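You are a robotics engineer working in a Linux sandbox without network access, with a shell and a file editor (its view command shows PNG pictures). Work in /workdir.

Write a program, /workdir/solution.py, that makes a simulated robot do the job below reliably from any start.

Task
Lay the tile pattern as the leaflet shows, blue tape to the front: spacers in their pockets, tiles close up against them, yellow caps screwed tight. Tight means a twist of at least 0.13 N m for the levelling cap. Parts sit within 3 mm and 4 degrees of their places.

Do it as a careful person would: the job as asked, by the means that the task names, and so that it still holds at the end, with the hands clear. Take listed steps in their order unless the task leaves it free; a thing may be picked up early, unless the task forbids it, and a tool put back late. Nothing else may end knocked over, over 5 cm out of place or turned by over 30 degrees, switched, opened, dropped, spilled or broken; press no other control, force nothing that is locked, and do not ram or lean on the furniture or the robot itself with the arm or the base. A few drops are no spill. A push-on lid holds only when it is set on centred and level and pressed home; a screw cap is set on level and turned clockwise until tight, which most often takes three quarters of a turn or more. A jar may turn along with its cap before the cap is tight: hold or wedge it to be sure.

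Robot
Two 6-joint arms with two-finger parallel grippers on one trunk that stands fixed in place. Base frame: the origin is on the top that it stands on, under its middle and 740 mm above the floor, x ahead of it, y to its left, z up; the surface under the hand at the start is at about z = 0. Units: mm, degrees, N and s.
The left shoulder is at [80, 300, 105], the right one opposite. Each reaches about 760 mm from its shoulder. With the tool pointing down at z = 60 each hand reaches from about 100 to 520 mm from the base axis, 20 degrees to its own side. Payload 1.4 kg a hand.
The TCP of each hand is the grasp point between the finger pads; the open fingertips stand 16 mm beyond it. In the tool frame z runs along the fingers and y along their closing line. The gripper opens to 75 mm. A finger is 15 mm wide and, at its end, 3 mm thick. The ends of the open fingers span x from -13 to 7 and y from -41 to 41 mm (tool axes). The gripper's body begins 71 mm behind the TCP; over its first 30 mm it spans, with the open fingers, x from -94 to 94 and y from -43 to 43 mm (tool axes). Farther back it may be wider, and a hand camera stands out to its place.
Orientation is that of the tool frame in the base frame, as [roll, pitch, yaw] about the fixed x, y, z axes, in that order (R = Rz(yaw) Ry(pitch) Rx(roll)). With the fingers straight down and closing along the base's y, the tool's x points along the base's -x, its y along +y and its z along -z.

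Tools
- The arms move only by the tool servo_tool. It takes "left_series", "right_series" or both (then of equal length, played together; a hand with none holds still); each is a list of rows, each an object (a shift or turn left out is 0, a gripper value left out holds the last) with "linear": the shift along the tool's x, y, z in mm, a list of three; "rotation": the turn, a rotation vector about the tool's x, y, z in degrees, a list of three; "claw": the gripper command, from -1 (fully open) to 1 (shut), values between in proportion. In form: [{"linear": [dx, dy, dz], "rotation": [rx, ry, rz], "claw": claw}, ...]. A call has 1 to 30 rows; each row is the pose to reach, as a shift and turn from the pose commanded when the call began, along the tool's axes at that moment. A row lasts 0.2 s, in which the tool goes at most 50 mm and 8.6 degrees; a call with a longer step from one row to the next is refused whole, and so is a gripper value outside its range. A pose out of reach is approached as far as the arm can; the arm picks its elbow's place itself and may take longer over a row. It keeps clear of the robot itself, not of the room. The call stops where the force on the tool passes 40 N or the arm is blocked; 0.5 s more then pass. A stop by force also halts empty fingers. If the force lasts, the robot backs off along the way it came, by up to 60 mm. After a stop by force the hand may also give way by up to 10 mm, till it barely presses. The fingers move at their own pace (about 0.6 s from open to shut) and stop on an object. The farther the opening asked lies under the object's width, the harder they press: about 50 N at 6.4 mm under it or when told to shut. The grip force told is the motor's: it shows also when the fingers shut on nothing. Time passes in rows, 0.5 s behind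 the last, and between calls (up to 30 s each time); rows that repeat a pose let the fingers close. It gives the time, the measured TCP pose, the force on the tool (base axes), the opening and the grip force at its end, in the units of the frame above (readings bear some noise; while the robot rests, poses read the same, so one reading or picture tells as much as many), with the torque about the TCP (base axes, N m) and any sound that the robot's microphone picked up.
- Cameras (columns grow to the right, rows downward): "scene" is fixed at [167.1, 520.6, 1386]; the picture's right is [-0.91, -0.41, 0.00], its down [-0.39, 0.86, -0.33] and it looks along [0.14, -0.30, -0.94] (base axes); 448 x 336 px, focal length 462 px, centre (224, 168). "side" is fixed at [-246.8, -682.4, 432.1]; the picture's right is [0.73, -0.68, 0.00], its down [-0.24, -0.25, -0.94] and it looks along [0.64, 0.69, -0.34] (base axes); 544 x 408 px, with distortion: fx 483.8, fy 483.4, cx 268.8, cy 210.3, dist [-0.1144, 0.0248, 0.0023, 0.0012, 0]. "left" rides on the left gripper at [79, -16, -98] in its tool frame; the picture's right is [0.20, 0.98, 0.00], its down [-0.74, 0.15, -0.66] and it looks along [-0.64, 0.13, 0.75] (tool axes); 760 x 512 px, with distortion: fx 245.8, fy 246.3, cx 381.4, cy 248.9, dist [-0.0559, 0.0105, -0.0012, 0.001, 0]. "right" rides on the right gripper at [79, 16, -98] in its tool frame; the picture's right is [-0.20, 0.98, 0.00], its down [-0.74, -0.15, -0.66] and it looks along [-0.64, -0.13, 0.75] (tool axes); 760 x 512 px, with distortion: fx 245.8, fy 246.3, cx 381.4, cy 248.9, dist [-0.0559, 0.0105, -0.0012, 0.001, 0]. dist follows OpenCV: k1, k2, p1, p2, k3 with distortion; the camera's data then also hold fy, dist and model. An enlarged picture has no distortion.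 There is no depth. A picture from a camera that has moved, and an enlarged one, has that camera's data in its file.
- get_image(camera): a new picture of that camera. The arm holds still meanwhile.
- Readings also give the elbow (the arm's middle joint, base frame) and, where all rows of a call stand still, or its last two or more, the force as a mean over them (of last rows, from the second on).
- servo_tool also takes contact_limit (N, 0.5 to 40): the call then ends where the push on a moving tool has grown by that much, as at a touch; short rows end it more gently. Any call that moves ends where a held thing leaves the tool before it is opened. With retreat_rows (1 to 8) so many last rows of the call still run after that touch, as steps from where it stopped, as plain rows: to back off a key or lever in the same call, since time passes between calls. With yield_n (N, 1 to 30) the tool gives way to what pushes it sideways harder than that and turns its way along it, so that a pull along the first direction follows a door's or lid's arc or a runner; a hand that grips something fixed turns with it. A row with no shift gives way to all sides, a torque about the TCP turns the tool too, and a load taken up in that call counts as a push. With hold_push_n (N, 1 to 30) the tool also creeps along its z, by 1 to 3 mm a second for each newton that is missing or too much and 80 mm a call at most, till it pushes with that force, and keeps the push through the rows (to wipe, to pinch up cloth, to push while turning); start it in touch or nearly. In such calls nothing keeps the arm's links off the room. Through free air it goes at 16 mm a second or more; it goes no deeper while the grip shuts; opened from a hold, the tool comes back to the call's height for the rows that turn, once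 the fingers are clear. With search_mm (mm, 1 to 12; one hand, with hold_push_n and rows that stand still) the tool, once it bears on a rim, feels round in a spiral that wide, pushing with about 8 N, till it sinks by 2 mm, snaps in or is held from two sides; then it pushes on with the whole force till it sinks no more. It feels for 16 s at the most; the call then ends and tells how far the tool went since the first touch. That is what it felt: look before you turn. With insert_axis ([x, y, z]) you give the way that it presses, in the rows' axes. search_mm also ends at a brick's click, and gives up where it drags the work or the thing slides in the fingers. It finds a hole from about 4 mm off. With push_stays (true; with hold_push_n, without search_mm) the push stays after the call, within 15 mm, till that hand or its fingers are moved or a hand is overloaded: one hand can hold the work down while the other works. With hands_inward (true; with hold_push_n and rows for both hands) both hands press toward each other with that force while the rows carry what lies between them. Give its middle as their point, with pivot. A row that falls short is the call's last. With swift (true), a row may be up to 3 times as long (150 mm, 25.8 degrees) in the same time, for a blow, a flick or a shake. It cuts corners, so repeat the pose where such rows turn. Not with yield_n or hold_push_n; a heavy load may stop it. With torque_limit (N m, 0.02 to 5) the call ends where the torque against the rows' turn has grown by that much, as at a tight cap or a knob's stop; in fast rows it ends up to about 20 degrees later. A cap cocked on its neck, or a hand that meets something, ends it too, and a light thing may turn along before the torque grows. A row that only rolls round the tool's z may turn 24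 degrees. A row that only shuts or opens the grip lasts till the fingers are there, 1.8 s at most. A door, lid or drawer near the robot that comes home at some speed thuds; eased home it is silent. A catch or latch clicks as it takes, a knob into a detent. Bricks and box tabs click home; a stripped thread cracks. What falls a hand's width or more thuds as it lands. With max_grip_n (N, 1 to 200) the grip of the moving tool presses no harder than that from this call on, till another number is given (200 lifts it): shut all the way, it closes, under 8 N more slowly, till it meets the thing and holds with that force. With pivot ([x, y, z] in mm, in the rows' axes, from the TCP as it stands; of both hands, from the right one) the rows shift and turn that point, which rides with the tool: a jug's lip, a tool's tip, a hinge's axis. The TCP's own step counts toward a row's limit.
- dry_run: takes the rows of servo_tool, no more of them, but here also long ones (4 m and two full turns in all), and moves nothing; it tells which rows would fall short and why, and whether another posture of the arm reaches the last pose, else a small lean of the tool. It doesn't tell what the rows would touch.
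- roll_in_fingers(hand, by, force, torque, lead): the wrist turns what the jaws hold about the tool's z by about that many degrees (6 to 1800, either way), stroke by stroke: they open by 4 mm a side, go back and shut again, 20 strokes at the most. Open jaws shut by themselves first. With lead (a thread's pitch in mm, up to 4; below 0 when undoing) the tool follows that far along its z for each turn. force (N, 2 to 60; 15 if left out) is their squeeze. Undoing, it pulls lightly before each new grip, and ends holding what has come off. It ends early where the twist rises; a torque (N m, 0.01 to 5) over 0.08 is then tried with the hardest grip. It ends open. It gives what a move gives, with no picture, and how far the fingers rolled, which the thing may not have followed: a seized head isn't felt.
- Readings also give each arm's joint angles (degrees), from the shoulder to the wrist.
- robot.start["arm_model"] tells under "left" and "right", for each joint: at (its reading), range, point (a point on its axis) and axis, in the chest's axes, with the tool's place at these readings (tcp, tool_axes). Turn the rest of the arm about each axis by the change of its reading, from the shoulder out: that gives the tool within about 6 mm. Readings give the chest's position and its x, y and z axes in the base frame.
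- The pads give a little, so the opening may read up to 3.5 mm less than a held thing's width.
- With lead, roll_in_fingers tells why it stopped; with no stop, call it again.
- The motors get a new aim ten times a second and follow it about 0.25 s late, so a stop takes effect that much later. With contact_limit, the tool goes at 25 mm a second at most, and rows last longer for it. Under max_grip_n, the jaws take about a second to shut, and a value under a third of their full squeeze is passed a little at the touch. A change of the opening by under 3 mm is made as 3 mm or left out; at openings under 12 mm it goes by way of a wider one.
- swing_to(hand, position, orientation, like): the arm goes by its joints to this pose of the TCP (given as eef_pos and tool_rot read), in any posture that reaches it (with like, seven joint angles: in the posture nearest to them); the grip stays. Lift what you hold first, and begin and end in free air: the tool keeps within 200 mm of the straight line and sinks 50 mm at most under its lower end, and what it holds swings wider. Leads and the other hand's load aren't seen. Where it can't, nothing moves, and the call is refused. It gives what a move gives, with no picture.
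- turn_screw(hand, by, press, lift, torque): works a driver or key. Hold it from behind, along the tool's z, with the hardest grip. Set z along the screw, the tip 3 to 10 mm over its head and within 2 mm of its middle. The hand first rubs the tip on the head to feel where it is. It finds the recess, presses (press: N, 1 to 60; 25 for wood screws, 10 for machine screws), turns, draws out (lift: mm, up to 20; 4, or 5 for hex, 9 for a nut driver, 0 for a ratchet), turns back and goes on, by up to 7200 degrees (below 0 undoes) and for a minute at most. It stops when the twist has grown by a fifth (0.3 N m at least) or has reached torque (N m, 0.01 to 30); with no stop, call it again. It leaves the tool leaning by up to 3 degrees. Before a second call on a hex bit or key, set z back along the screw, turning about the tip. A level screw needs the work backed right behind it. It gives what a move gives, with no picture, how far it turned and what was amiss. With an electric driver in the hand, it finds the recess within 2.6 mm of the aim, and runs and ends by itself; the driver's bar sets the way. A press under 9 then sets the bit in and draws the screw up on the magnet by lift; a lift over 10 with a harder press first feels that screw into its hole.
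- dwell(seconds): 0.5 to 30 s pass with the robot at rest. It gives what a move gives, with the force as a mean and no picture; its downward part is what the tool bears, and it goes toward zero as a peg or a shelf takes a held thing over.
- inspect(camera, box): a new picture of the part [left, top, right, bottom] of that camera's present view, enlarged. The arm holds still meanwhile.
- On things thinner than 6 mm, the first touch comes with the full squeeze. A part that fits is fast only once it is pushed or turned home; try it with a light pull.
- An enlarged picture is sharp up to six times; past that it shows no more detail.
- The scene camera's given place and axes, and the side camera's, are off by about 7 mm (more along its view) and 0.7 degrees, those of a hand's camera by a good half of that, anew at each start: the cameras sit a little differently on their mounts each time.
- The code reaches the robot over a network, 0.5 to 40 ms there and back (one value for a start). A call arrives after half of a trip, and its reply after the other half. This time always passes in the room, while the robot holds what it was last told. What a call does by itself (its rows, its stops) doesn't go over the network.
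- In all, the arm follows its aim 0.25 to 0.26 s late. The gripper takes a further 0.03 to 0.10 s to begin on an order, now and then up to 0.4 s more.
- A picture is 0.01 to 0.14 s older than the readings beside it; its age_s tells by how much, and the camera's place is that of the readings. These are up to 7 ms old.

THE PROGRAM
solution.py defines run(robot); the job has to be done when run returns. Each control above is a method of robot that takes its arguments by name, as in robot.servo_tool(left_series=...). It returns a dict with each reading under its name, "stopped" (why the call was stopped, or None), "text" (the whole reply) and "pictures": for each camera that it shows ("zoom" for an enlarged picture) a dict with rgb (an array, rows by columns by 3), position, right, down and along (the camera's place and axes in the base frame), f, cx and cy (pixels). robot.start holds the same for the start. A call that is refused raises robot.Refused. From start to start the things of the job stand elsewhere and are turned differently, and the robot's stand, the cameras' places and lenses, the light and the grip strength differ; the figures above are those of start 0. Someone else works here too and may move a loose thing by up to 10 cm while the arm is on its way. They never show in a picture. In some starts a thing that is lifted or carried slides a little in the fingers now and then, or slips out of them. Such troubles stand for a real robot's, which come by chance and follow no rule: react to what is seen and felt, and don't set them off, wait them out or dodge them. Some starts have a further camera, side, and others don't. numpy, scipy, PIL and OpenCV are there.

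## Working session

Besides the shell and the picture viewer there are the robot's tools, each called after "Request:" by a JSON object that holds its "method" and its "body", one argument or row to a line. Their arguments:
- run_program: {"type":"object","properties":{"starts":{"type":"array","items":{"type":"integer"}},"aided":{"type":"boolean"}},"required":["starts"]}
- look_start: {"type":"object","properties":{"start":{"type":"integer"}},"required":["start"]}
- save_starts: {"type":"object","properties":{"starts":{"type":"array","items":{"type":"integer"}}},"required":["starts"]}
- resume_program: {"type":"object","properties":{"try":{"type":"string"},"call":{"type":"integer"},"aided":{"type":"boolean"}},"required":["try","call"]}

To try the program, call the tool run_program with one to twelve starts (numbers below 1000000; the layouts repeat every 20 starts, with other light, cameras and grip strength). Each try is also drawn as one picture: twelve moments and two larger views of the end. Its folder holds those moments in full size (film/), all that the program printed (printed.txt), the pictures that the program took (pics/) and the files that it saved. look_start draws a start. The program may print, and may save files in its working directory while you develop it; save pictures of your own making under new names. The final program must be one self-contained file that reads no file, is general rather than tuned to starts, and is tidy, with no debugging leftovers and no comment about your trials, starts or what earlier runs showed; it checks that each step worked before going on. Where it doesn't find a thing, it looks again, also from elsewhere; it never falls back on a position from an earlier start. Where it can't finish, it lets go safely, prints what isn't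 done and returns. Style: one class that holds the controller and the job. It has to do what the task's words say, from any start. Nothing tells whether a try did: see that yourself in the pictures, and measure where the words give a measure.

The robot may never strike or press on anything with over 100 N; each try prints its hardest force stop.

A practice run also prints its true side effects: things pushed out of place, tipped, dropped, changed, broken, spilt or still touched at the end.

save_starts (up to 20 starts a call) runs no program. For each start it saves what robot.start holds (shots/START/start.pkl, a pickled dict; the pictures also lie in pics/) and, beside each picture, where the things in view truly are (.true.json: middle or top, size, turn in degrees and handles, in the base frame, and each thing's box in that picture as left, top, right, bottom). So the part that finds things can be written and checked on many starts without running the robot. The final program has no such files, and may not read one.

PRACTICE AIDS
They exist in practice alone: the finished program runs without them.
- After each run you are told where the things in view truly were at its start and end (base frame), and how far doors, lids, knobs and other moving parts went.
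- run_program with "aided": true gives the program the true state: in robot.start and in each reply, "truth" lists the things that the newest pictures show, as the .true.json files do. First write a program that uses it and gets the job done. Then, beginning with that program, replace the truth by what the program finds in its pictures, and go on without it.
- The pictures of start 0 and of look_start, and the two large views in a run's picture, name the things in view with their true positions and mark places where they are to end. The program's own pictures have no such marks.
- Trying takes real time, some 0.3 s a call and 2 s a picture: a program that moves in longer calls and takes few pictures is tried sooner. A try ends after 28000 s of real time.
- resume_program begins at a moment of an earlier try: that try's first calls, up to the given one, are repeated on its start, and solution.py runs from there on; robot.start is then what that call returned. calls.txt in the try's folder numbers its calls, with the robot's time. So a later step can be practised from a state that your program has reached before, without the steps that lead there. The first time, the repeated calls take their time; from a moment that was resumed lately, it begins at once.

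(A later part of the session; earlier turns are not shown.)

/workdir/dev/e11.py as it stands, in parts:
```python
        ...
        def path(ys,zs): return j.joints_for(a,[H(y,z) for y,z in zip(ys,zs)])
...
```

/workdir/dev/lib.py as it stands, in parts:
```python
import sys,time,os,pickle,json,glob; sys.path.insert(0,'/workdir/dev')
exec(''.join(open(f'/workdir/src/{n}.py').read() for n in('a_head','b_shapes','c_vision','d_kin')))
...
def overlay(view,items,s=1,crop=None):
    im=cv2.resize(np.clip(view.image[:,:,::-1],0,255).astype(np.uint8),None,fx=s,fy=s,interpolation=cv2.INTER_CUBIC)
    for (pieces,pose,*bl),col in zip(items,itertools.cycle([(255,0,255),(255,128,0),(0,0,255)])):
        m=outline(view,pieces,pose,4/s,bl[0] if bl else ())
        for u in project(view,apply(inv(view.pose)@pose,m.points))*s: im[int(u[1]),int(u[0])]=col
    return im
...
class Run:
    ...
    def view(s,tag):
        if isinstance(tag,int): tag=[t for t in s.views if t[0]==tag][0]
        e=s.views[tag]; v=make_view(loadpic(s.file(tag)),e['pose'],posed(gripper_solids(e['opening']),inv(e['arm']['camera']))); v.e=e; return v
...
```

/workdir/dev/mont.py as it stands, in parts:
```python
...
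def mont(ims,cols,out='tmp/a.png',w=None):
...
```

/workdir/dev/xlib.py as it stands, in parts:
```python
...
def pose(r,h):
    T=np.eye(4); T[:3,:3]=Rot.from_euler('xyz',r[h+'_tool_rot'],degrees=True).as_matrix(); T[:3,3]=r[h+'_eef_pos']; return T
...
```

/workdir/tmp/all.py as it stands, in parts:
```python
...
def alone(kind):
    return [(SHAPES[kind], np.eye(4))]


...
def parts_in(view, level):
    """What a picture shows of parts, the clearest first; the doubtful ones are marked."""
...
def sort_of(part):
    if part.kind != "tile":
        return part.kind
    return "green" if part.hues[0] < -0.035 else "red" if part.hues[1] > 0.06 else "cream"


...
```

```bash
cd /workdir
python3 dev/mock.py 013_start9 172 "
for p in j.parts: print(sort_of(p),p.pose[:3,3],'%.0f'%yaw_of(p.pose),p.hues,bool(p.slot))
slot=[s for s in j.steps[1] if s.part is None][0]; print((j.board@slot.place)[:3,3])
for p in j.parts:
  if sort_of(p)=='red':
    print([ (h,j.efforts(a,p,p.pose,0,75).min(1), j.efforts(a,p,j.board@slot.place,39,56).min(1)) for h,a in j.arms.items()])
    R=j.resting_places(p); print(len(R))
for pl in R: print(pl[:2,3],yaw_of(pl).round(),[(h,j.efforts(a,p,j.board@pl,13,56).min(1),j.efforts(a,p,j.board@pl,0,75).min(1)) for h,a in j.arms.items()])
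" | sed 's/array//g' | cut -c1-200
```

```text
green [412.94 200.04  24.3 ] 91 [-0.29 -0.03] False
cream [312.87 -55.87  28.58] -89 [-0.01  0.  ] True
cream [356.25 175.76  36.22] 90 [0.02 0.04] False
red [309.05 200.43  26.56] 91 [0.   0.22] False
red [203.73 329.18  27.68] 90 [0.21 0.23] False
red [308.7  330.19  24.23] 91 [0.01 0.25] False
green [204.09 197.33  25.07] 90 [-0.29 -0.25] False
cream [252.88 183.08  32.18] 90 [0.03 0.05] False
cream [ 416.14 -324.21   19.98] 90 [-0.02  0.  ] False
cap [ 365.05 -496.89   17.12] -0 [0.02 0.08] False
cap [ 429.88 -481.02   16.86] -0 [0.02 0.16] False
spacer [284.62  -4.08  24.82] -89 [-0.01  0.03] True
cap [ 191.89 -477.82   18.85] 0 [0.01 0.08] False
spacer [338.19  -2.79  24.7 ] -89 [-0.    0.02] True
cap [ 252.63 -473.5    18.7 ] -0 [0.02 0.07] False
spacer [ 286.86 -108.01   24.47] -89 [-0.01  0.03] True
green [311.2   48.79  28.94] -89 [-0.32 -0.25] True
cream [ 311.13 -321.07   23.  ] 90 [-0.02 -0.02] False
spacer [ 340.79 -106.5    24.35] -89 [0.01 0.04] True
[ 314.71 -159.48   28.24]
[('left', ([inf, inf]), ([11.38,   inf])), ('right', ([inf, inf]), ([7.14, 0.  ]))]
25
[('left', ([0.  , 3.62]), ([11.38,   inf])), ('right', ([inf, inf]), ([7.14, 0.  ]))]
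25
[('left', ([0., 0.]), ([11.38,   inf])), ('right', ([inf, inf]), ([7.14, 0.  ]))]
25
[-45. -80.] -20.0 [('left', ([ 0. ,  0. ,  0. ,  0. ,  0. ,  0. ,  0. ,  0. ,  0. ,  0. ,  0. ,  2.3,  inf,  inf,  inf,  inf,  inf,  inf,  inf, 12.1,  0. ,  0. ,  0. ,  0. ]), ([ 0.  ,  0.  ,  0.  ,  
[-45. -80.] 0.0 [('left', ([ 0.  ,  0.  ,  0.  ,  0.  ,  0.  ,  0.  ,  0.  ,  0.  ,  0.  ,  0.  , 12.82,   inf,   inf,   inf,   inf,   inf,   inf,   inf,  1.6 ,  0.  ,  0.  ,  0.  ,  0.  ,  0.  ]), ([
[-45. -80.] 20.0 [('left', ([ 0.,  0.,  0.,  0.,  0.,  0.,  0.,  0.,  0., inf, inf, inf, inf, inf, inf, inf, inf,  0.,  0.,  0.,  0.,  0.,  0.,  0.]), ([ 0.,  4.,  0.,  0.,  0.,  0.,  0.,  0.,  0., in
[-90. -80.] -20.0 [('left', ([ 0.,  0.,  0.,  0.,  0.,  0.,  0.,  0.,  0.,  0.,  0.,  0., inf, inf, inf, inf, inf, inf, inf, inf,  0.,  0.,  0.,  0.]), ([ 0.,  0.,  0.,  0.,  0.,  0.,  0.,  0.,  0.,  
[-90. -80.] 0.0 [('left', ([0.  , 0.  , 0.  , 0.  , 0.  , 0.  , 0.  , 0.  , 0.  , 0.  , 3.05,  inf,  inf,  inf,  inf,  inf,  inf,  inf, 7.99, 0.  , 0.  , 0.  , 0.  , 0.  ]), ([0.  , 0.  , 0.  , 0.  , 
[  0. -80.] 0.0 [('left', ([ 0.,  0.,  0.,  0.,  0.,  0.,  0.,  0.,  0.,  0., inf, inf, inf, inf, inf, inf, inf, inf,  0.,  0.,  0.,  0.,  0.,  0.]), ([ 0.,  0.,  0.,  0.,  0.,  0.,  0.,  0.,  0.,  0.
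[ 45. -80.] -20.0 [('left', ([2.  , 2.  , 2.  , 2.  , 2.  , 2.  , 2.  , 2.  , 0.  , 0.  , 0.  ,  inf,  inf,  inf,  inf,  inf,  inf,  inf,  inf, 2.97, 0.  , 0.  , 1.13, 2.  ]), ([2.  , 2.  , 8.  , 2.  
[ 45. -80.] 0.0 [('left', ([2.  , 2.  , 2.  , 2.  , 2.  , 2.  , 0.45, 0.  , 0.  , 0.  ,  inf,  inf,  inf,  inf,  inf,  inf,  inf,  inf, 0.  , 0.  , 0.  , 2.  , 2.  , 2.  ]), ([2.  , 6.  , 2.  , 2.  , 
[ 45. -80.] 20.0 [('left', ([ 2.,  2.,  2.,  2.,  2.,  0.,  0.,  0.,  6., inf, inf, inf, inf, inf, inf, inf, inf,  0.,  0.,  0.,  2.,  2.,  2.,  2.]), ([4.  , 2.  , 2.  , 1.65, 0.  , 0.  , 0.  , 0.  ,
[-45.  80.] -20.0 [('left', ([4.  , 4.  , 4.  , 4.  , 4.  , 4.  , 4.  , 4.  , 4.  , 4.  , 2.74, 0.  , 0.  ,  inf,  inf,  inf,  inf,  inf,  inf,  inf,  inf, 0.  , 0.65, 5.85]), ([2.  , 2.  , 2.57, 3.52
[-45.  80.] 0.0 [('left', ([ 4.  ,  4.  ,  4.  ,  4.  ,  4.  ,  4.  ,  4.  ,  4.  ,  4.  ,  0.82,  0.  ,  8.97,   inf,   inf,   inf,   inf,   inf,   inf,   inf, 11.19,  0.  ,  2.46,  4.67,  4.  ]), ([
[-45.  80.] 20.0 [('left', ([4.  , 4.  , 4.  , 4.  , 4.  , 4.  , 4.  , 3.62, 0.  , 0.  ,  inf,  inf,  inf,  inf,  inf,  inf,  inf,  inf, 0.8 , 0.  , 4.38, 4.  , 4.  , 4.  ]), ([ 3.26,  3.83,  3.63,  2
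[-90.  80.] 0.0 [('left', ([0.21, 2.  , 2.  , 2.  , 2.  , 2.  , 1.27, 0.  , 0.  , 0.  , 0.  , 0.  ,  inf,  inf,  inf,  inf,  inf,  inf,  inf,  inf, 0.  , 0.  , 0.  , 0.  ]), ([ 0.,  0.,  0.,  0.,  0.,
[-90.  80.] 20.0 [('left', ([2.  , 2.  , 2.  , 2.  , 2.  , 0.03, 0.  , 0.  , 0.  , 0.  , 9.46,  inf,  inf,  inf,  inf,  inf,  inf,  inf, 9.22, 0.  , 0.  , 0.  , 0.  , 1.4 ]), ([0.  , 0.  , 0.  , 0.  ,
[ 90. -80.] 0.0 [('left', ([ 6.  ,  6.  ,  6.  ,  6.  ,  6.  ,  6.65,  9.65,   inf, 12.76,  5.33,   inf,   inf,   inf,   inf,   inf,   inf,   inf,   inf,  9.94,   inf,   inf,  8.34,  7.09,  6.  ]), ([
[ 90. -80.] 20.0 [('left', ([ 6.  ,  6.  ,  6.  ,  6.  ,  8.  , 12.06,   inf,  9.93, 11.23,   inf,   inf,   inf,   inf,   inf,   inf,   inf, 10.02, 12.58,   inf, 16.04,  8.  ,  6.  ,  6.  ,  6.  ]), (
[ 0. 80.] 0.0 [('left', ([ 8.  ,  6.  ,  6.  ,  6.  ,  6.  ,  6.  ,  8.  ,  8.  , 21.88,   inf, 12.94,   inf,   inf,   inf,   inf,   inf,   inf,   inf,   inf, 10.68,   inf,   inf, 16.65,  8.  ]), ([ 6
[108. -55.] 90.0 [('left', ([inf, inf, inf, inf, inf, inf, inf, inf, inf, inf, inf, inf, inf, inf, inf, inf, 10., 10.,  8.,  8.,  8.,  8.,  8., 10.]), ([18.14,   inf,   inf,   inf,   inf,   inf,   inf
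[45. 80.] -20.0 [('left', ([  inf, 19.73, 10.  , 10.  , 10.  , 10.  , 10.  , 19.98,   inf,   inf,   inf,   inf,   inf,   inf,   inf,   inf,   inf,   inf,   inf,   inf,   inf,   inf,   inf,   inf]), ([
[45. 80.] 0.0 [('left', ([10., 10., 10., 10., 10., 10., inf, inf, inf, inf, inf, inf, inf, inf, inf, inf, inf, inf, inf, inf, inf, inf, inf, inf]), ([10.  , 10.  ,  8.  ,  8.  , 10.  , 10.  , 10.07,  
[45. 80.] 20.0 [('left', ([10., 10., 10., 10., 10., inf, inf, inf, inf, inf, inf, inf, inf, inf, inf, inf, inf, inf, inf, inf, inf, inf, inf, 10.]), ([10. ,  8. ,  8. , 10. , 10. ,  inf,  inf,  inf,  
[108.   0.] 90.0 [('left', ([  inf,   inf,   inf,   inf,   inf,   inf,   inf,   inf,   inf,   inf,   inf,   inf,   inf,   inf,   inf,   inf,   inf,   inf, 12.29, 10.  , 10.  , 10.  ,   inf,   inf]), (
[90. 80.] -20.0 [('left', ([inf, inf, inf, inf, inf, inf, inf, inf, inf, inf, inf, inf, inf, inf, inf, inf, inf, inf, inf, inf, inf, inf, inf, inf]), ([inf, inf, inf, inf, inf, inf, inf, inf, inf, inf
[90. 80.] 0.0 [('left', ([inf, inf, inf, inf, inf, inf, inf, inf, inf, inf, inf, inf, inf, inf, inf, inf, inf, inf, inf, inf, inf, inf, inf, inf]), ([inf, inf, inf, inf, inf, inf, inf, inf, inf, inf, 
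[108.  55.] 90.0 [('left', ([inf, inf, inf, inf, inf, inf, inf, inf, inf, inf, inf, inf, inf, inf, inf, inf, inf, inf, inf, inf, inf, inf, inf, inf]), ([inf, inf, inf, inf, inf, inf, inf, inf, inf, in
end t 0 calls 172 cpu 4
```

```bash
cd /workdir && cat > dev/sv3.py <<'E'
import sys; sys.path.insert(0,'/workdir/dev')
from lib import *
r=Run(sys.argv[1]); ims=[]
ns=[e['n'] for e in r.log if e['kind']=='note' and e['text'].startswith('survey')]
for n in ([int(x) for x in sys.argv[2:]] or ns):
    v=r.view(n); F=parts_in(v,v.e['board'][2,3]-12)
    print(n,[(sort_of(p)[:3]+('' if p.sure else '?'),*p.pose[:3,3].round().astype(int).tolist(),round(float(p.clarity),1)) for p in F])
    im=overlay(v,[(alone(p.kind),p.pose) for p in F]); cv2.putText(im,str(n),(5,20),0,.6,(255,0,0),2); ims.append(im)
mont(ims[-6:],3,w=640)
E
python3 dev/sv3.py 013_start3 53 55 57 59 74 79; python3 -c "
import sys; sys.path.insert(0,'dev')
from lib import *
print([(sort_of(p),*p.pose[:3,3].round().tolist()) for p in Run('013_start3').D['parts']])"
```

```text
53 [('cre', 366, -135, 22, 3.0), ('cre', 470, -133, 22, 2.7), ('spa', 337, -242, 19, 2.6), ('cap', 406, -308, 17, 2.4), ('cap', 488, -289, 17, 2.3), ('spa', 404, -228, 20, 2.2), ('cap', 490, -290, 15, 2.2)]
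55 [('cre', 366, -136, 22, 2.7), ('cap', 329, -293, 16, 2.6), ('spa', 337, -244, 20, 2.5), ('cap', 405, -308, 18, 2.3), ('cre', 470, -134, 22, 2.2), ('cap', 488, -289, 17, 2.2), ('spa', 405, -230, 19, 2.0)]
57 [('gre', 261, -136, 17, 3.1), ('cap', 237, -306, 17, 2.5), ('cre', 364, -137, 22, 2.2), ('cap', 329, -292, 15, 2.2), ('cap', 403, -308, 17, 2.1), ('red?', 310, -129, 26, 2.2), ('red?', 309, -140, 26, 2.1)]
59 [('cap', 238, -306, 16, 2.8), ('gre', 264, -136, 17, 2.5), ('spa', 247, -232, 19, 2.4), ('cap', 329, -292, 16, 2.3), ('cap', 404, -307, 18, 2.2), ('cap', 330, -293, 15, 2.2), ('cap', 407, -308, 16, 2.2), ('cre', 365, -135, 22, 2.0), ('spa', 402, -229, 21, 1.6)]
74 [('gre', 461, 377, 22, 3.5), ('red', 406, 382, 25, 2.9), ('spa?', 541, 227, 11, 1.2)]
79 [('cre', 470, -134, 24, 3.0), ('spa', 497, -231, 20, 2.2)]
[('red', 356.0, 374.0, 22.0), ('red', 351.0, 502.0, 29.0), ('green', 461.0, 377.0, 22.0), ('cream', 456.0, 509.0, 26.0), ('red', 406.0, 521.0, 24.0), ('red', 249.0, 507.0, 24.0), ('green', 252.0, 376.0, 24.0), ('cream', 366.0, -135.0, 23.0), ('cream', 470.0, -134.0, 24.0), ('spacer', 337.0, -244.0, 20.0), ('cap', 404.0, -307.0, 18.0), ('cap', 488.0, -289.0, 17.0), ('spacer', 283.0, 7.0, 49.0), ('cap', 329.0, -293.0, 16.0), ('green', 261.0, -136.0, 17.0), ('cap', 238.0, -306.0, 16.0), ('spacer', 247.0, -232.0, 19.0), ('red', 406.0, 382.0, 25.0), ('spacer', 497.0, -231.0, 20.0)]
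```

View /workdir/tmp/a.png

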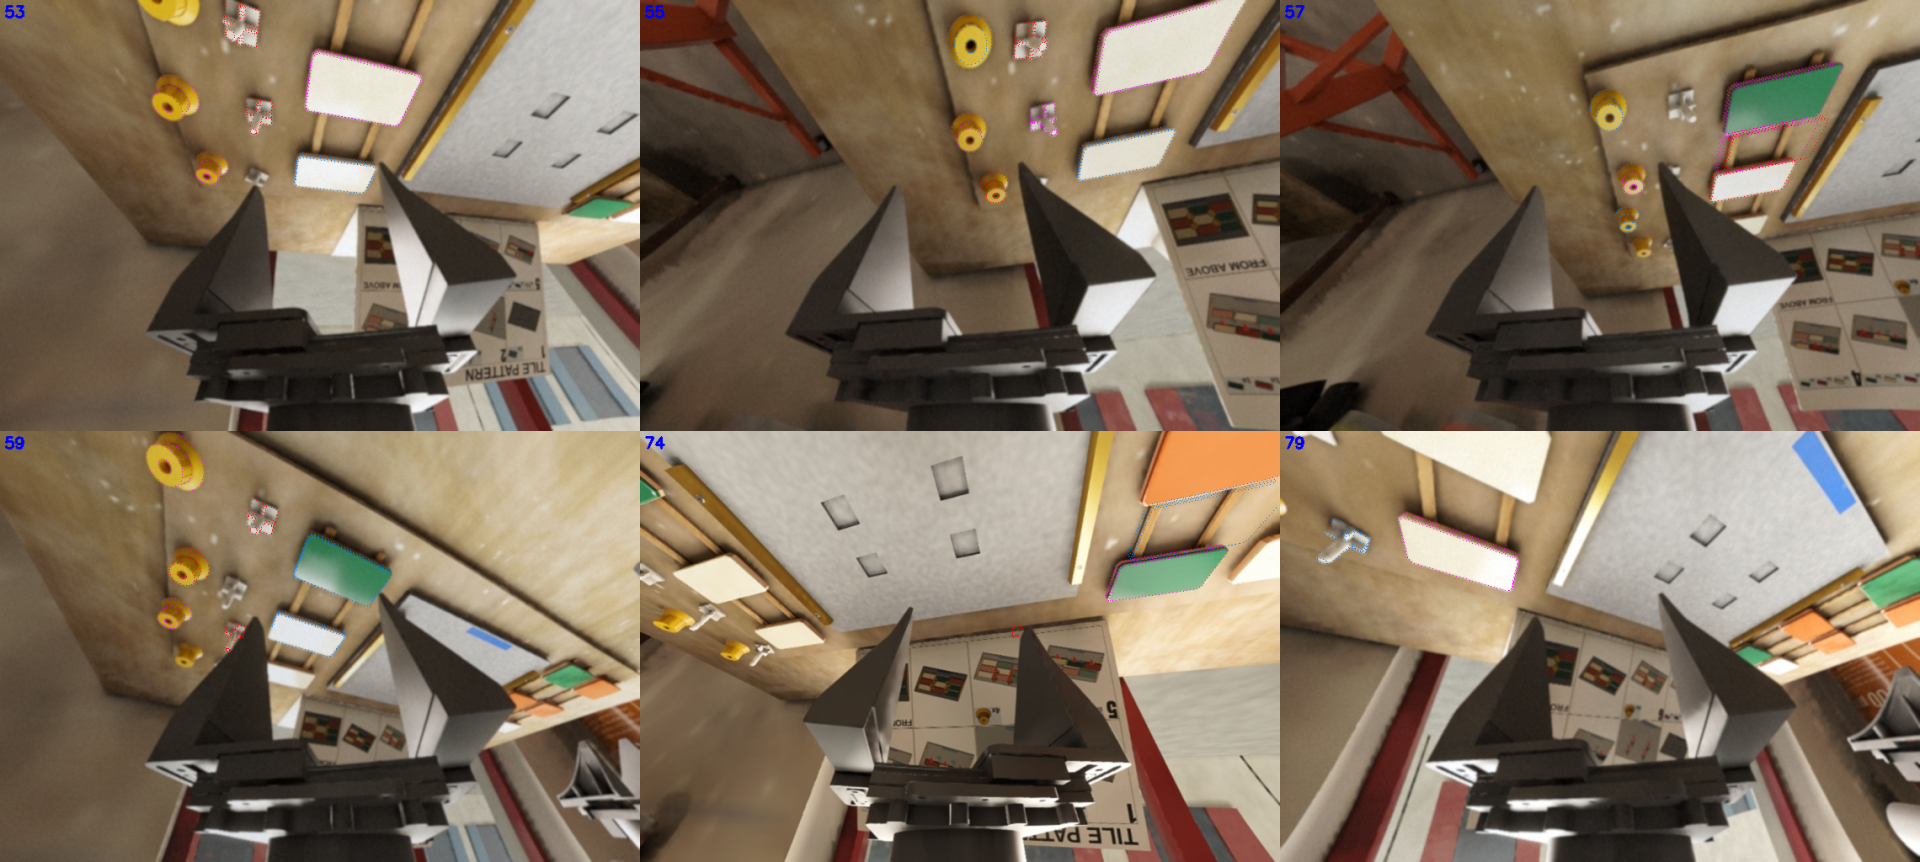

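```bash
cd /workdir && ls && wc -l src/* dev/*.py
```

```text
__pycache__
dev
pics
runs
shots
solution.py
src
start0
tmp
   117 src/a_head.py
   144 src/b_shapes.py
   293 src/c_vision.py
   148 src/d_kin.py
   135 src/e_motion.py
   193 src/f_look.py
    84 src/g_plan.py
   162 src/h_work.py
    10 dev/an2.py
    13 dev/e1.py
    40 dev/e10.py
    30 dev/e11.py
    13 dev/e2.py
    32 dev/e3.py
    31 dev/e4.py
    16 dev/e5.py
    14 dev/e6.py
     9 dev/e7.py
    24 dev/e8.py
    56 dev/e9.py
    82 dev/harness.py
    19 dev/kfit.py
    35 dev/kfit2.py
    57 dev/lib.py
    47 dev/mock.py
    12 dev/mont.py
    31 dev/plan.py
    23 dev/sh1.py
    11 dev/show.py
    17 dev/sv.py
    17 dev/sv2.py
     9 dev/sv3.py
    13 dev/t.py
   149 dev/v1.py
    27 dev/vlib.py
    64 dev/xlib.py
  2177 total
```

```bash
cd /workdir && cat src/a_head.py src/b_shapes.py
```

```text
"""Lays the tile pattern of the leaflet: spacers, three rows of tiles, levelling caps.

Each part is found by fitting its edges to the hand cameras' pictures. The arms are first calibrated
on the backer board; every grip and every placement is then steered by pictures taken close by.
Units are mm and degrees. Poses are 4 x 4 matrices; a part's origin is the middle of its underside,
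the board's is the middle of its face, with x along the tape and the tape on the side of -y.
"""
import itertools
from types import SimpleNamespace as Record

import cv2
import numpy as np
from numpy.linalg import inv, norm
from scipy.ndimage import gaussian_filter1d
from scipy.optimize import least_squares, linear_sum_assignment
from scipy.spatial import ConvexHull
from scipy.spatial.transform import Rotation

HANDS = ("left", "right")
SIDE = {"left": 1, "right": -1}
DOWN = np.diag([-1.0, 1.0, -1.0, 1.0])

# The kit.
PATTERN = {"middle": ("green", "cream", "red"), "back": ("green", "red", "cream"), "front": ("red", "green", "cream")}
ROW_AT = {"middle": 0, "back": 54, "front": -54}
COLUMN_AT = (-104, 0, 104)
POCKETS = [(u, v) for u in (-52, 52) for v in (-27, 27)]
POCKET_DEPTH = 4
BOARD_THICKNESS = 12
RACK_HEIGHT = 6
HEIGHT = {"spacer": 40, "tile": 9, "cap": 24}
STOCK = {"spacer": 4, "cap": 4, "green": 3, "red": 3, "cream": 3}

# Grips: the width between the fingers, the tips' height over the part's underside, the openings before and after,
# the headings that the hand may have, and how many turns of the part look alike.
GRIP = {"spacer": Record(width=8, tips=22, wide=34, loose=24, headings=np.arange(0, 360, 15), alike=4),
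        "tile": Record(width=50, tips=1.5, wide=75, loose=56, headings=np.array([0, 180]), alike=2),
        "cap": Record(width=25.5, tips=10.5, wide=52, loose=38, headings=np.arange(0, 360, 15), alike=24)}
LEANS = np.array([0, 4, 8, 12, 16, 20])

# The arms.
JOINTS = [0, 1, 3, 4, 5, 6]
FRICTION = np.array([0.15, 0.43, 0.25, 0.28, 0.28, 0.25])
BACKLASH = np.array([0.13, 0.05, 0.02, 0.02, 0.05, 0.04])
SWERVE = np.array([0.3, 0, 0, 0, 0.5, 0.5])
MID_POSTURE = np.array([0, 25, 80, 75, 90, 0])
MODEL_SPREAD = np.r_[[3] * 6, [1] * 6, [1.5] * 3, 3, 3, 3, 0.5, 0.5, 0.1, 1, 1, 1, 0.4, 0.4, 0.4]
FULL_OPENING = 75
FINGERTIP = 16
# A finger's cross-sections in the tool's frame: z, the x of its far edge, its thickness.
FINGER = np.array([(-75, -70, 29), (-52, -62, 29), (-10, -28, 7.2), (16, -5, 2.7)])
# The postures from which an arm looks at the board: turn, lean, roll, height, distance before the middle.
POSTURES = [(0, 8, 0, 125, 0), (50, 5, 8, 125, 0), (20, 3, 0, 70, 50), (100, 15, -6, 90, 30), (55, 22, -8, 70, 20),
            (5, 25, 8, 110, 0), (-45, 5, -8, 80, 30), (-95, 10, 5, 100, 20)]


# Poses

def twist(vectors):
    """Poses from rows of a shift and a rotation vector."""
    vectors = np.asarray(vectors, float)
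    flat = vectors.reshape(-1, 6)
    poses = np.tile(np.eye(4), (len(flat), 1, 1))
    poses[:, :3, :3] = Rotation.from_rotvec(flat[:, 3:], degrees=True).as_matrix()
    poses[:, :3, 3] = flat[:, :3]
    return poses.reshape(vectors.shape[:-1] + (4, 4))


def untwist(poses):
    return np.concatenate([poses[..., :3, 3], Rotation.from_matrix(poses[..., :3, :3]).as_rotvec(degrees=True)], -1)


def frame(x=0.0, y=0.0, z=0.0, yaw=0.0):
    return twist([x, y, z, 0, 0, yaw])


def pitched(angle):
    return twist([0, 0, 0, 0, angle, 0])


def apply(pose, points):
    return np.asarray(points, float) @ pose[:3, :3].T + pose[:3, 3]


def bearing(vector):
    return np.degrees(np.arctan2(vector[..., 1], vector[..., 0]))


def yaw_of(pose):
    return bearing(pose[..., :3, 0])


def tilt_of(pose):
    return np.degrees(np.arccos(np.clip(pose[2, 2], -1, 1)))


def wrap(angle, period=360):
    return (angle + period / 2) % period - period / 2


def levelled(pose, z=None):
    return frame(*pose[:2, 3], pose[2, 3] if z is None else z, yaw_of(pose))


def between(first, second, count):
    """Poses on the straight way from first to second, without the first."""
    return first @ twist(np.linspace(0, 1, count + 1)[1:, None] * untwist(inv(first) @ second))


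def grid(*axes):
    return np.stack(np.meshgrid(*axes, indexing="ij"), -1).reshape(-1, len(axes)).astype(float)


def span(half, step):
    return np.arange(-(half // step), half // step + 1) * step


# Shapes: straight edges, the flanks of round bodies, and convex solids that hide what lies behind them

def solid(*rings, grow=-0.15):
    planes = np.unique(np.round(ConvexHull(np.concatenate(rings)).equations, 4), axis=0)
    planes[:, 3] -= grow
    return planes


def rectangle(a, b, z, x=0.0, y=0.0):
    return np.array([[x - a, y - b, z], [x + a, y - b, z], [x + a, y + b, z], [x - a, y + b, z]], float)


def octagon(a, b, cut, z):
    half = np.array([[-a + cut, -b], [a - cut, -b], [a, -b + cut], [a, b - cut]])
    return np.c_[np.r_[half, -half], np.full(8, z)]


def circle(radius, z, count=24):
    angles = np.arange(count) * 2 * np.pi / count
    return np.c_[radius * np.cos(angles), radius * np.sin(angles), np.full(count, z)]


def lines(starts, ends, weight=1.0, sign=0):
    """Edges; sign is 1 if the picture is brighter to their left, -1 if darker, 0 if that is unknown."""
    return [np.r_[a, b, weight, sign] for a, b in zip(starts, ends)]


def loop(ring, weight=1.0, sign=0):
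    return lines(ring, np.roll(ring, -1, 0), weight, sign)


def shape(edges, solids, flanks=()):
    cloud = [np.linspace(edge[:3], edge[3:6], int(norm(edge[3:6] - edge[:3]) / 7) + 1, endpoint=False) for edge in edges]
    return Record(edges=np.array(edges), solids=solids, flanks=flanks, cloud=np.concatenate(cloud))


def board_shape():
    a, b = 168, 115
    edges = loop(rectangle(a, b, 0), sign=1) + loop(rectangle(a, b, -BOARD_THICKNESS), 0.3)
    edges += loop(rectangle(50, 6, 0.2, y=-107), sign=-1)
    solids = [solid(rectangle(a, b, -POCKET_DEPTH - 0.1), rectangle(a, b, -BOARD_THICKNESS))]
    for x in (-161, 161):
        top, foot = rectangle(5, 90, 9.2, x), rectangle(5, 90, 0, x)
        edges += loop(top) + loop(foot, 0.7) + lines(top, foot)
        solids.append(solid(top, foot))
    for x, y in POCKETS:
        edges += loop(rectangle(12.5, 12.5, 0, x, y), sign=-1) + loop(rectangle(12.5, 12.5, -POCKET_DEPTH, x, y), 0.7)
    for low, high in ((-a, -64.5), (-39.5, 39.5), (64.5, a)):
        solids.append(solid(*[rectangle((high - low) / 2, b, z, x=(low + high) / 2) for z in (0, -BOARD_THICKNESS)]))
    for low, high in ((-b, -39.5), (-14.5, 14.5), (39.5, b)):
        solids.append(solid(*[rectangle(a, (high - low) / 2, z, y=(low + high) / 2) for z in (0, -BOARD_THICKNESS)]))
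    return shape(edges, solids)


def spacer_shape():
    top, foot = rectangle(12, 12, 3.9), rectangle(12, 12, 2.1)
    edges = loop(top) + loop(foot, 0.4) + loop(circle(2.75, 40, 12), 0.7)
    solids = [solid(top, foot), solid(circle(3.95, 3.9, 12), circle(3.95, 36.1, 12), circle(2.75, 40, 12))]
    for yaw in (0, 90):
        root, shoulder, crest = (apply(frame(yaw=yaw), rectangle(12, w, z)) for w, z in ((1.6, 3.9), (1.6, 10.7), (0.45, 12.45)))
        edges += loop(root, 0.6) + loop(shoulder, 0.6) + loop(crest, 0.6) + lines(root, shoulder)
        solids.append(solid(root, shoulder, crest))
    return shape(edges, solids, [(3.95, 12.5, 3.95, 36.1), (3.95, 36.1, 2.75, 40)])


def cap_shape():
    flange, waist, top = circle(19, 0), circle(12.55, 8), circle(12.55, 24)
    edges = loop(flange) + loop(waist, 0.5) + loop(top) + loop(circle(4.45, 24, 16))
    return shape(edges, [solid(flange, circle(19, 1), waist), solid(waist, top)], [(12.8, 8, 12.8, 23)])


def tile_shape():
    foot, glaze, brow = (octagon(50, 25, 3.5, z) for z in (1.2, 4.8, 7.7))
    top = octagon(49.05, 24.05, 3.5, 9)
    return shape(loop(foot) + loop(glaze, 0.7) + loop(brow, 0.7) + loop(top, 0.7), [solid(foot, brow, top)])


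def finger_shape(opening):
    """The dark outline of the two fingertips, in the tool's frame."""
    edges = []
    for side in (-1, 1):
        rim = np.array([[7, 7, -9.6], [6.6, 3.6, 11], [6.5, 2.65, 15.7], [5.5, 0.35, 16], [-4.8, 0.35, 16],
                        [-7.8, 0.35, 13], [-12.6, 0.3, 7.4], [-17.5, 0.3, 1.7]])
        rim[:, 1] = side * (rim[:, 1] + opening / 2)
        edges += lines(rim[:-1], rim[1:], sign=-side)
    return shape(edges, [])


def gripper_solids(opening):
    solids = [solid(rectangle(45, 70, -55, -37), rectangle(45, 70, -200, -37), grow=1)]
    for side in (-1, 1):
        rings = [rectangle((7 - far) / 2, thick / 2, z, (7 + far) / 2, side * (opening + thick) / 2) for z, far, thick in FINGER]
        solids += [solid(a, b, grow=1) for a, b in zip(rings, rings[1:])]
    return solids


def in_the_way(hands, opening, points, margin):
    """For each pose of the hand, whether one of the points is this near to the gripper or between its fingers."""
    x, y, z = ((points - hands[:, None, :3, 3]) @ hands[:, :3, :3]).transpose(2, 0, 1)
    far, thick = (np.interp(z, FINGER[:, 0], column) for column in FINGER.T[1:])
    fingers = (z < FINGERTIP + margin) & (far - margin < x) & (x < 7 + margin) & (np.abs(y) < opening / 2 + thick + margin)
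    return (fingers | (z < margin - 71) & (np.abs(x) < 100) & (np.abs(y) < 75)).any(1)


def grips_on(kind):
    """The hand's poses in a part's frame, by heading and lean."""
    grip = GRIP[kind]
    turns, leans = twist(np.outer(grip.headings, np.eye(6)[5])), twist(np.outer(-LEANS, np.eye(6)[4]))
    return turns[:, None] @ frame(x=-6, z=grip.tips) @ leans @ DOWN @ frame(x=-7, z=-FINGERTIP)


SHAPES = {"board": board_shape(), "spacer": spacer_shape(), "cap": cap_shape(), "tile": tile_shape()}


def posed(solids, pose):
    back = inv(pose)
    return [planes @ back for planes in solids]


def flank_edges(body, eye):
    """The lines along which the eye sees the round parts of a body end."""
    edges = []
    for r0, z0, r1, z1 in body.flanks:
        cosine = (r0 + (r1 - r0) * (eye[2] - z0) / (z1 - z0)) / max(norm(eye[:2]), 1e-6)
        if abs(cosine) < 1:
            angles = np.arctan2(eye[1], eye[0]) + np.array([-1, 1]) * np.arccos(cosine)
            rays = np.c_[np.cos(angles), np.sin(angles), [0, 0]]
            edges += lines(r0 * rays + [0, 0, z0], r1 * rays + [0, 0, z1])
    return np.array(edges).reshape(-1, 8)


def hidden(eye, points, solids):
    result = np.zeros(len(points), bool)
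    for planes in solids:
        start = planes[:, :3] @ eye + planes[:, 3]
        end = points @ planes[:, :3].T + planes[:, 3]
        with np.errstate(divide="ignore", invalid="ignore"):
            crossing = start / (start - end)
        enters = np.where((start > 0) & (end <= 0), crossing, 0).max(1)
        leaves = np.where((start <= 0) & (end > 0), crossing, 1).min(1)
        result |= (enters < leaves) & ~((start > 0) & (end > 0)).any(1)
    return result
```

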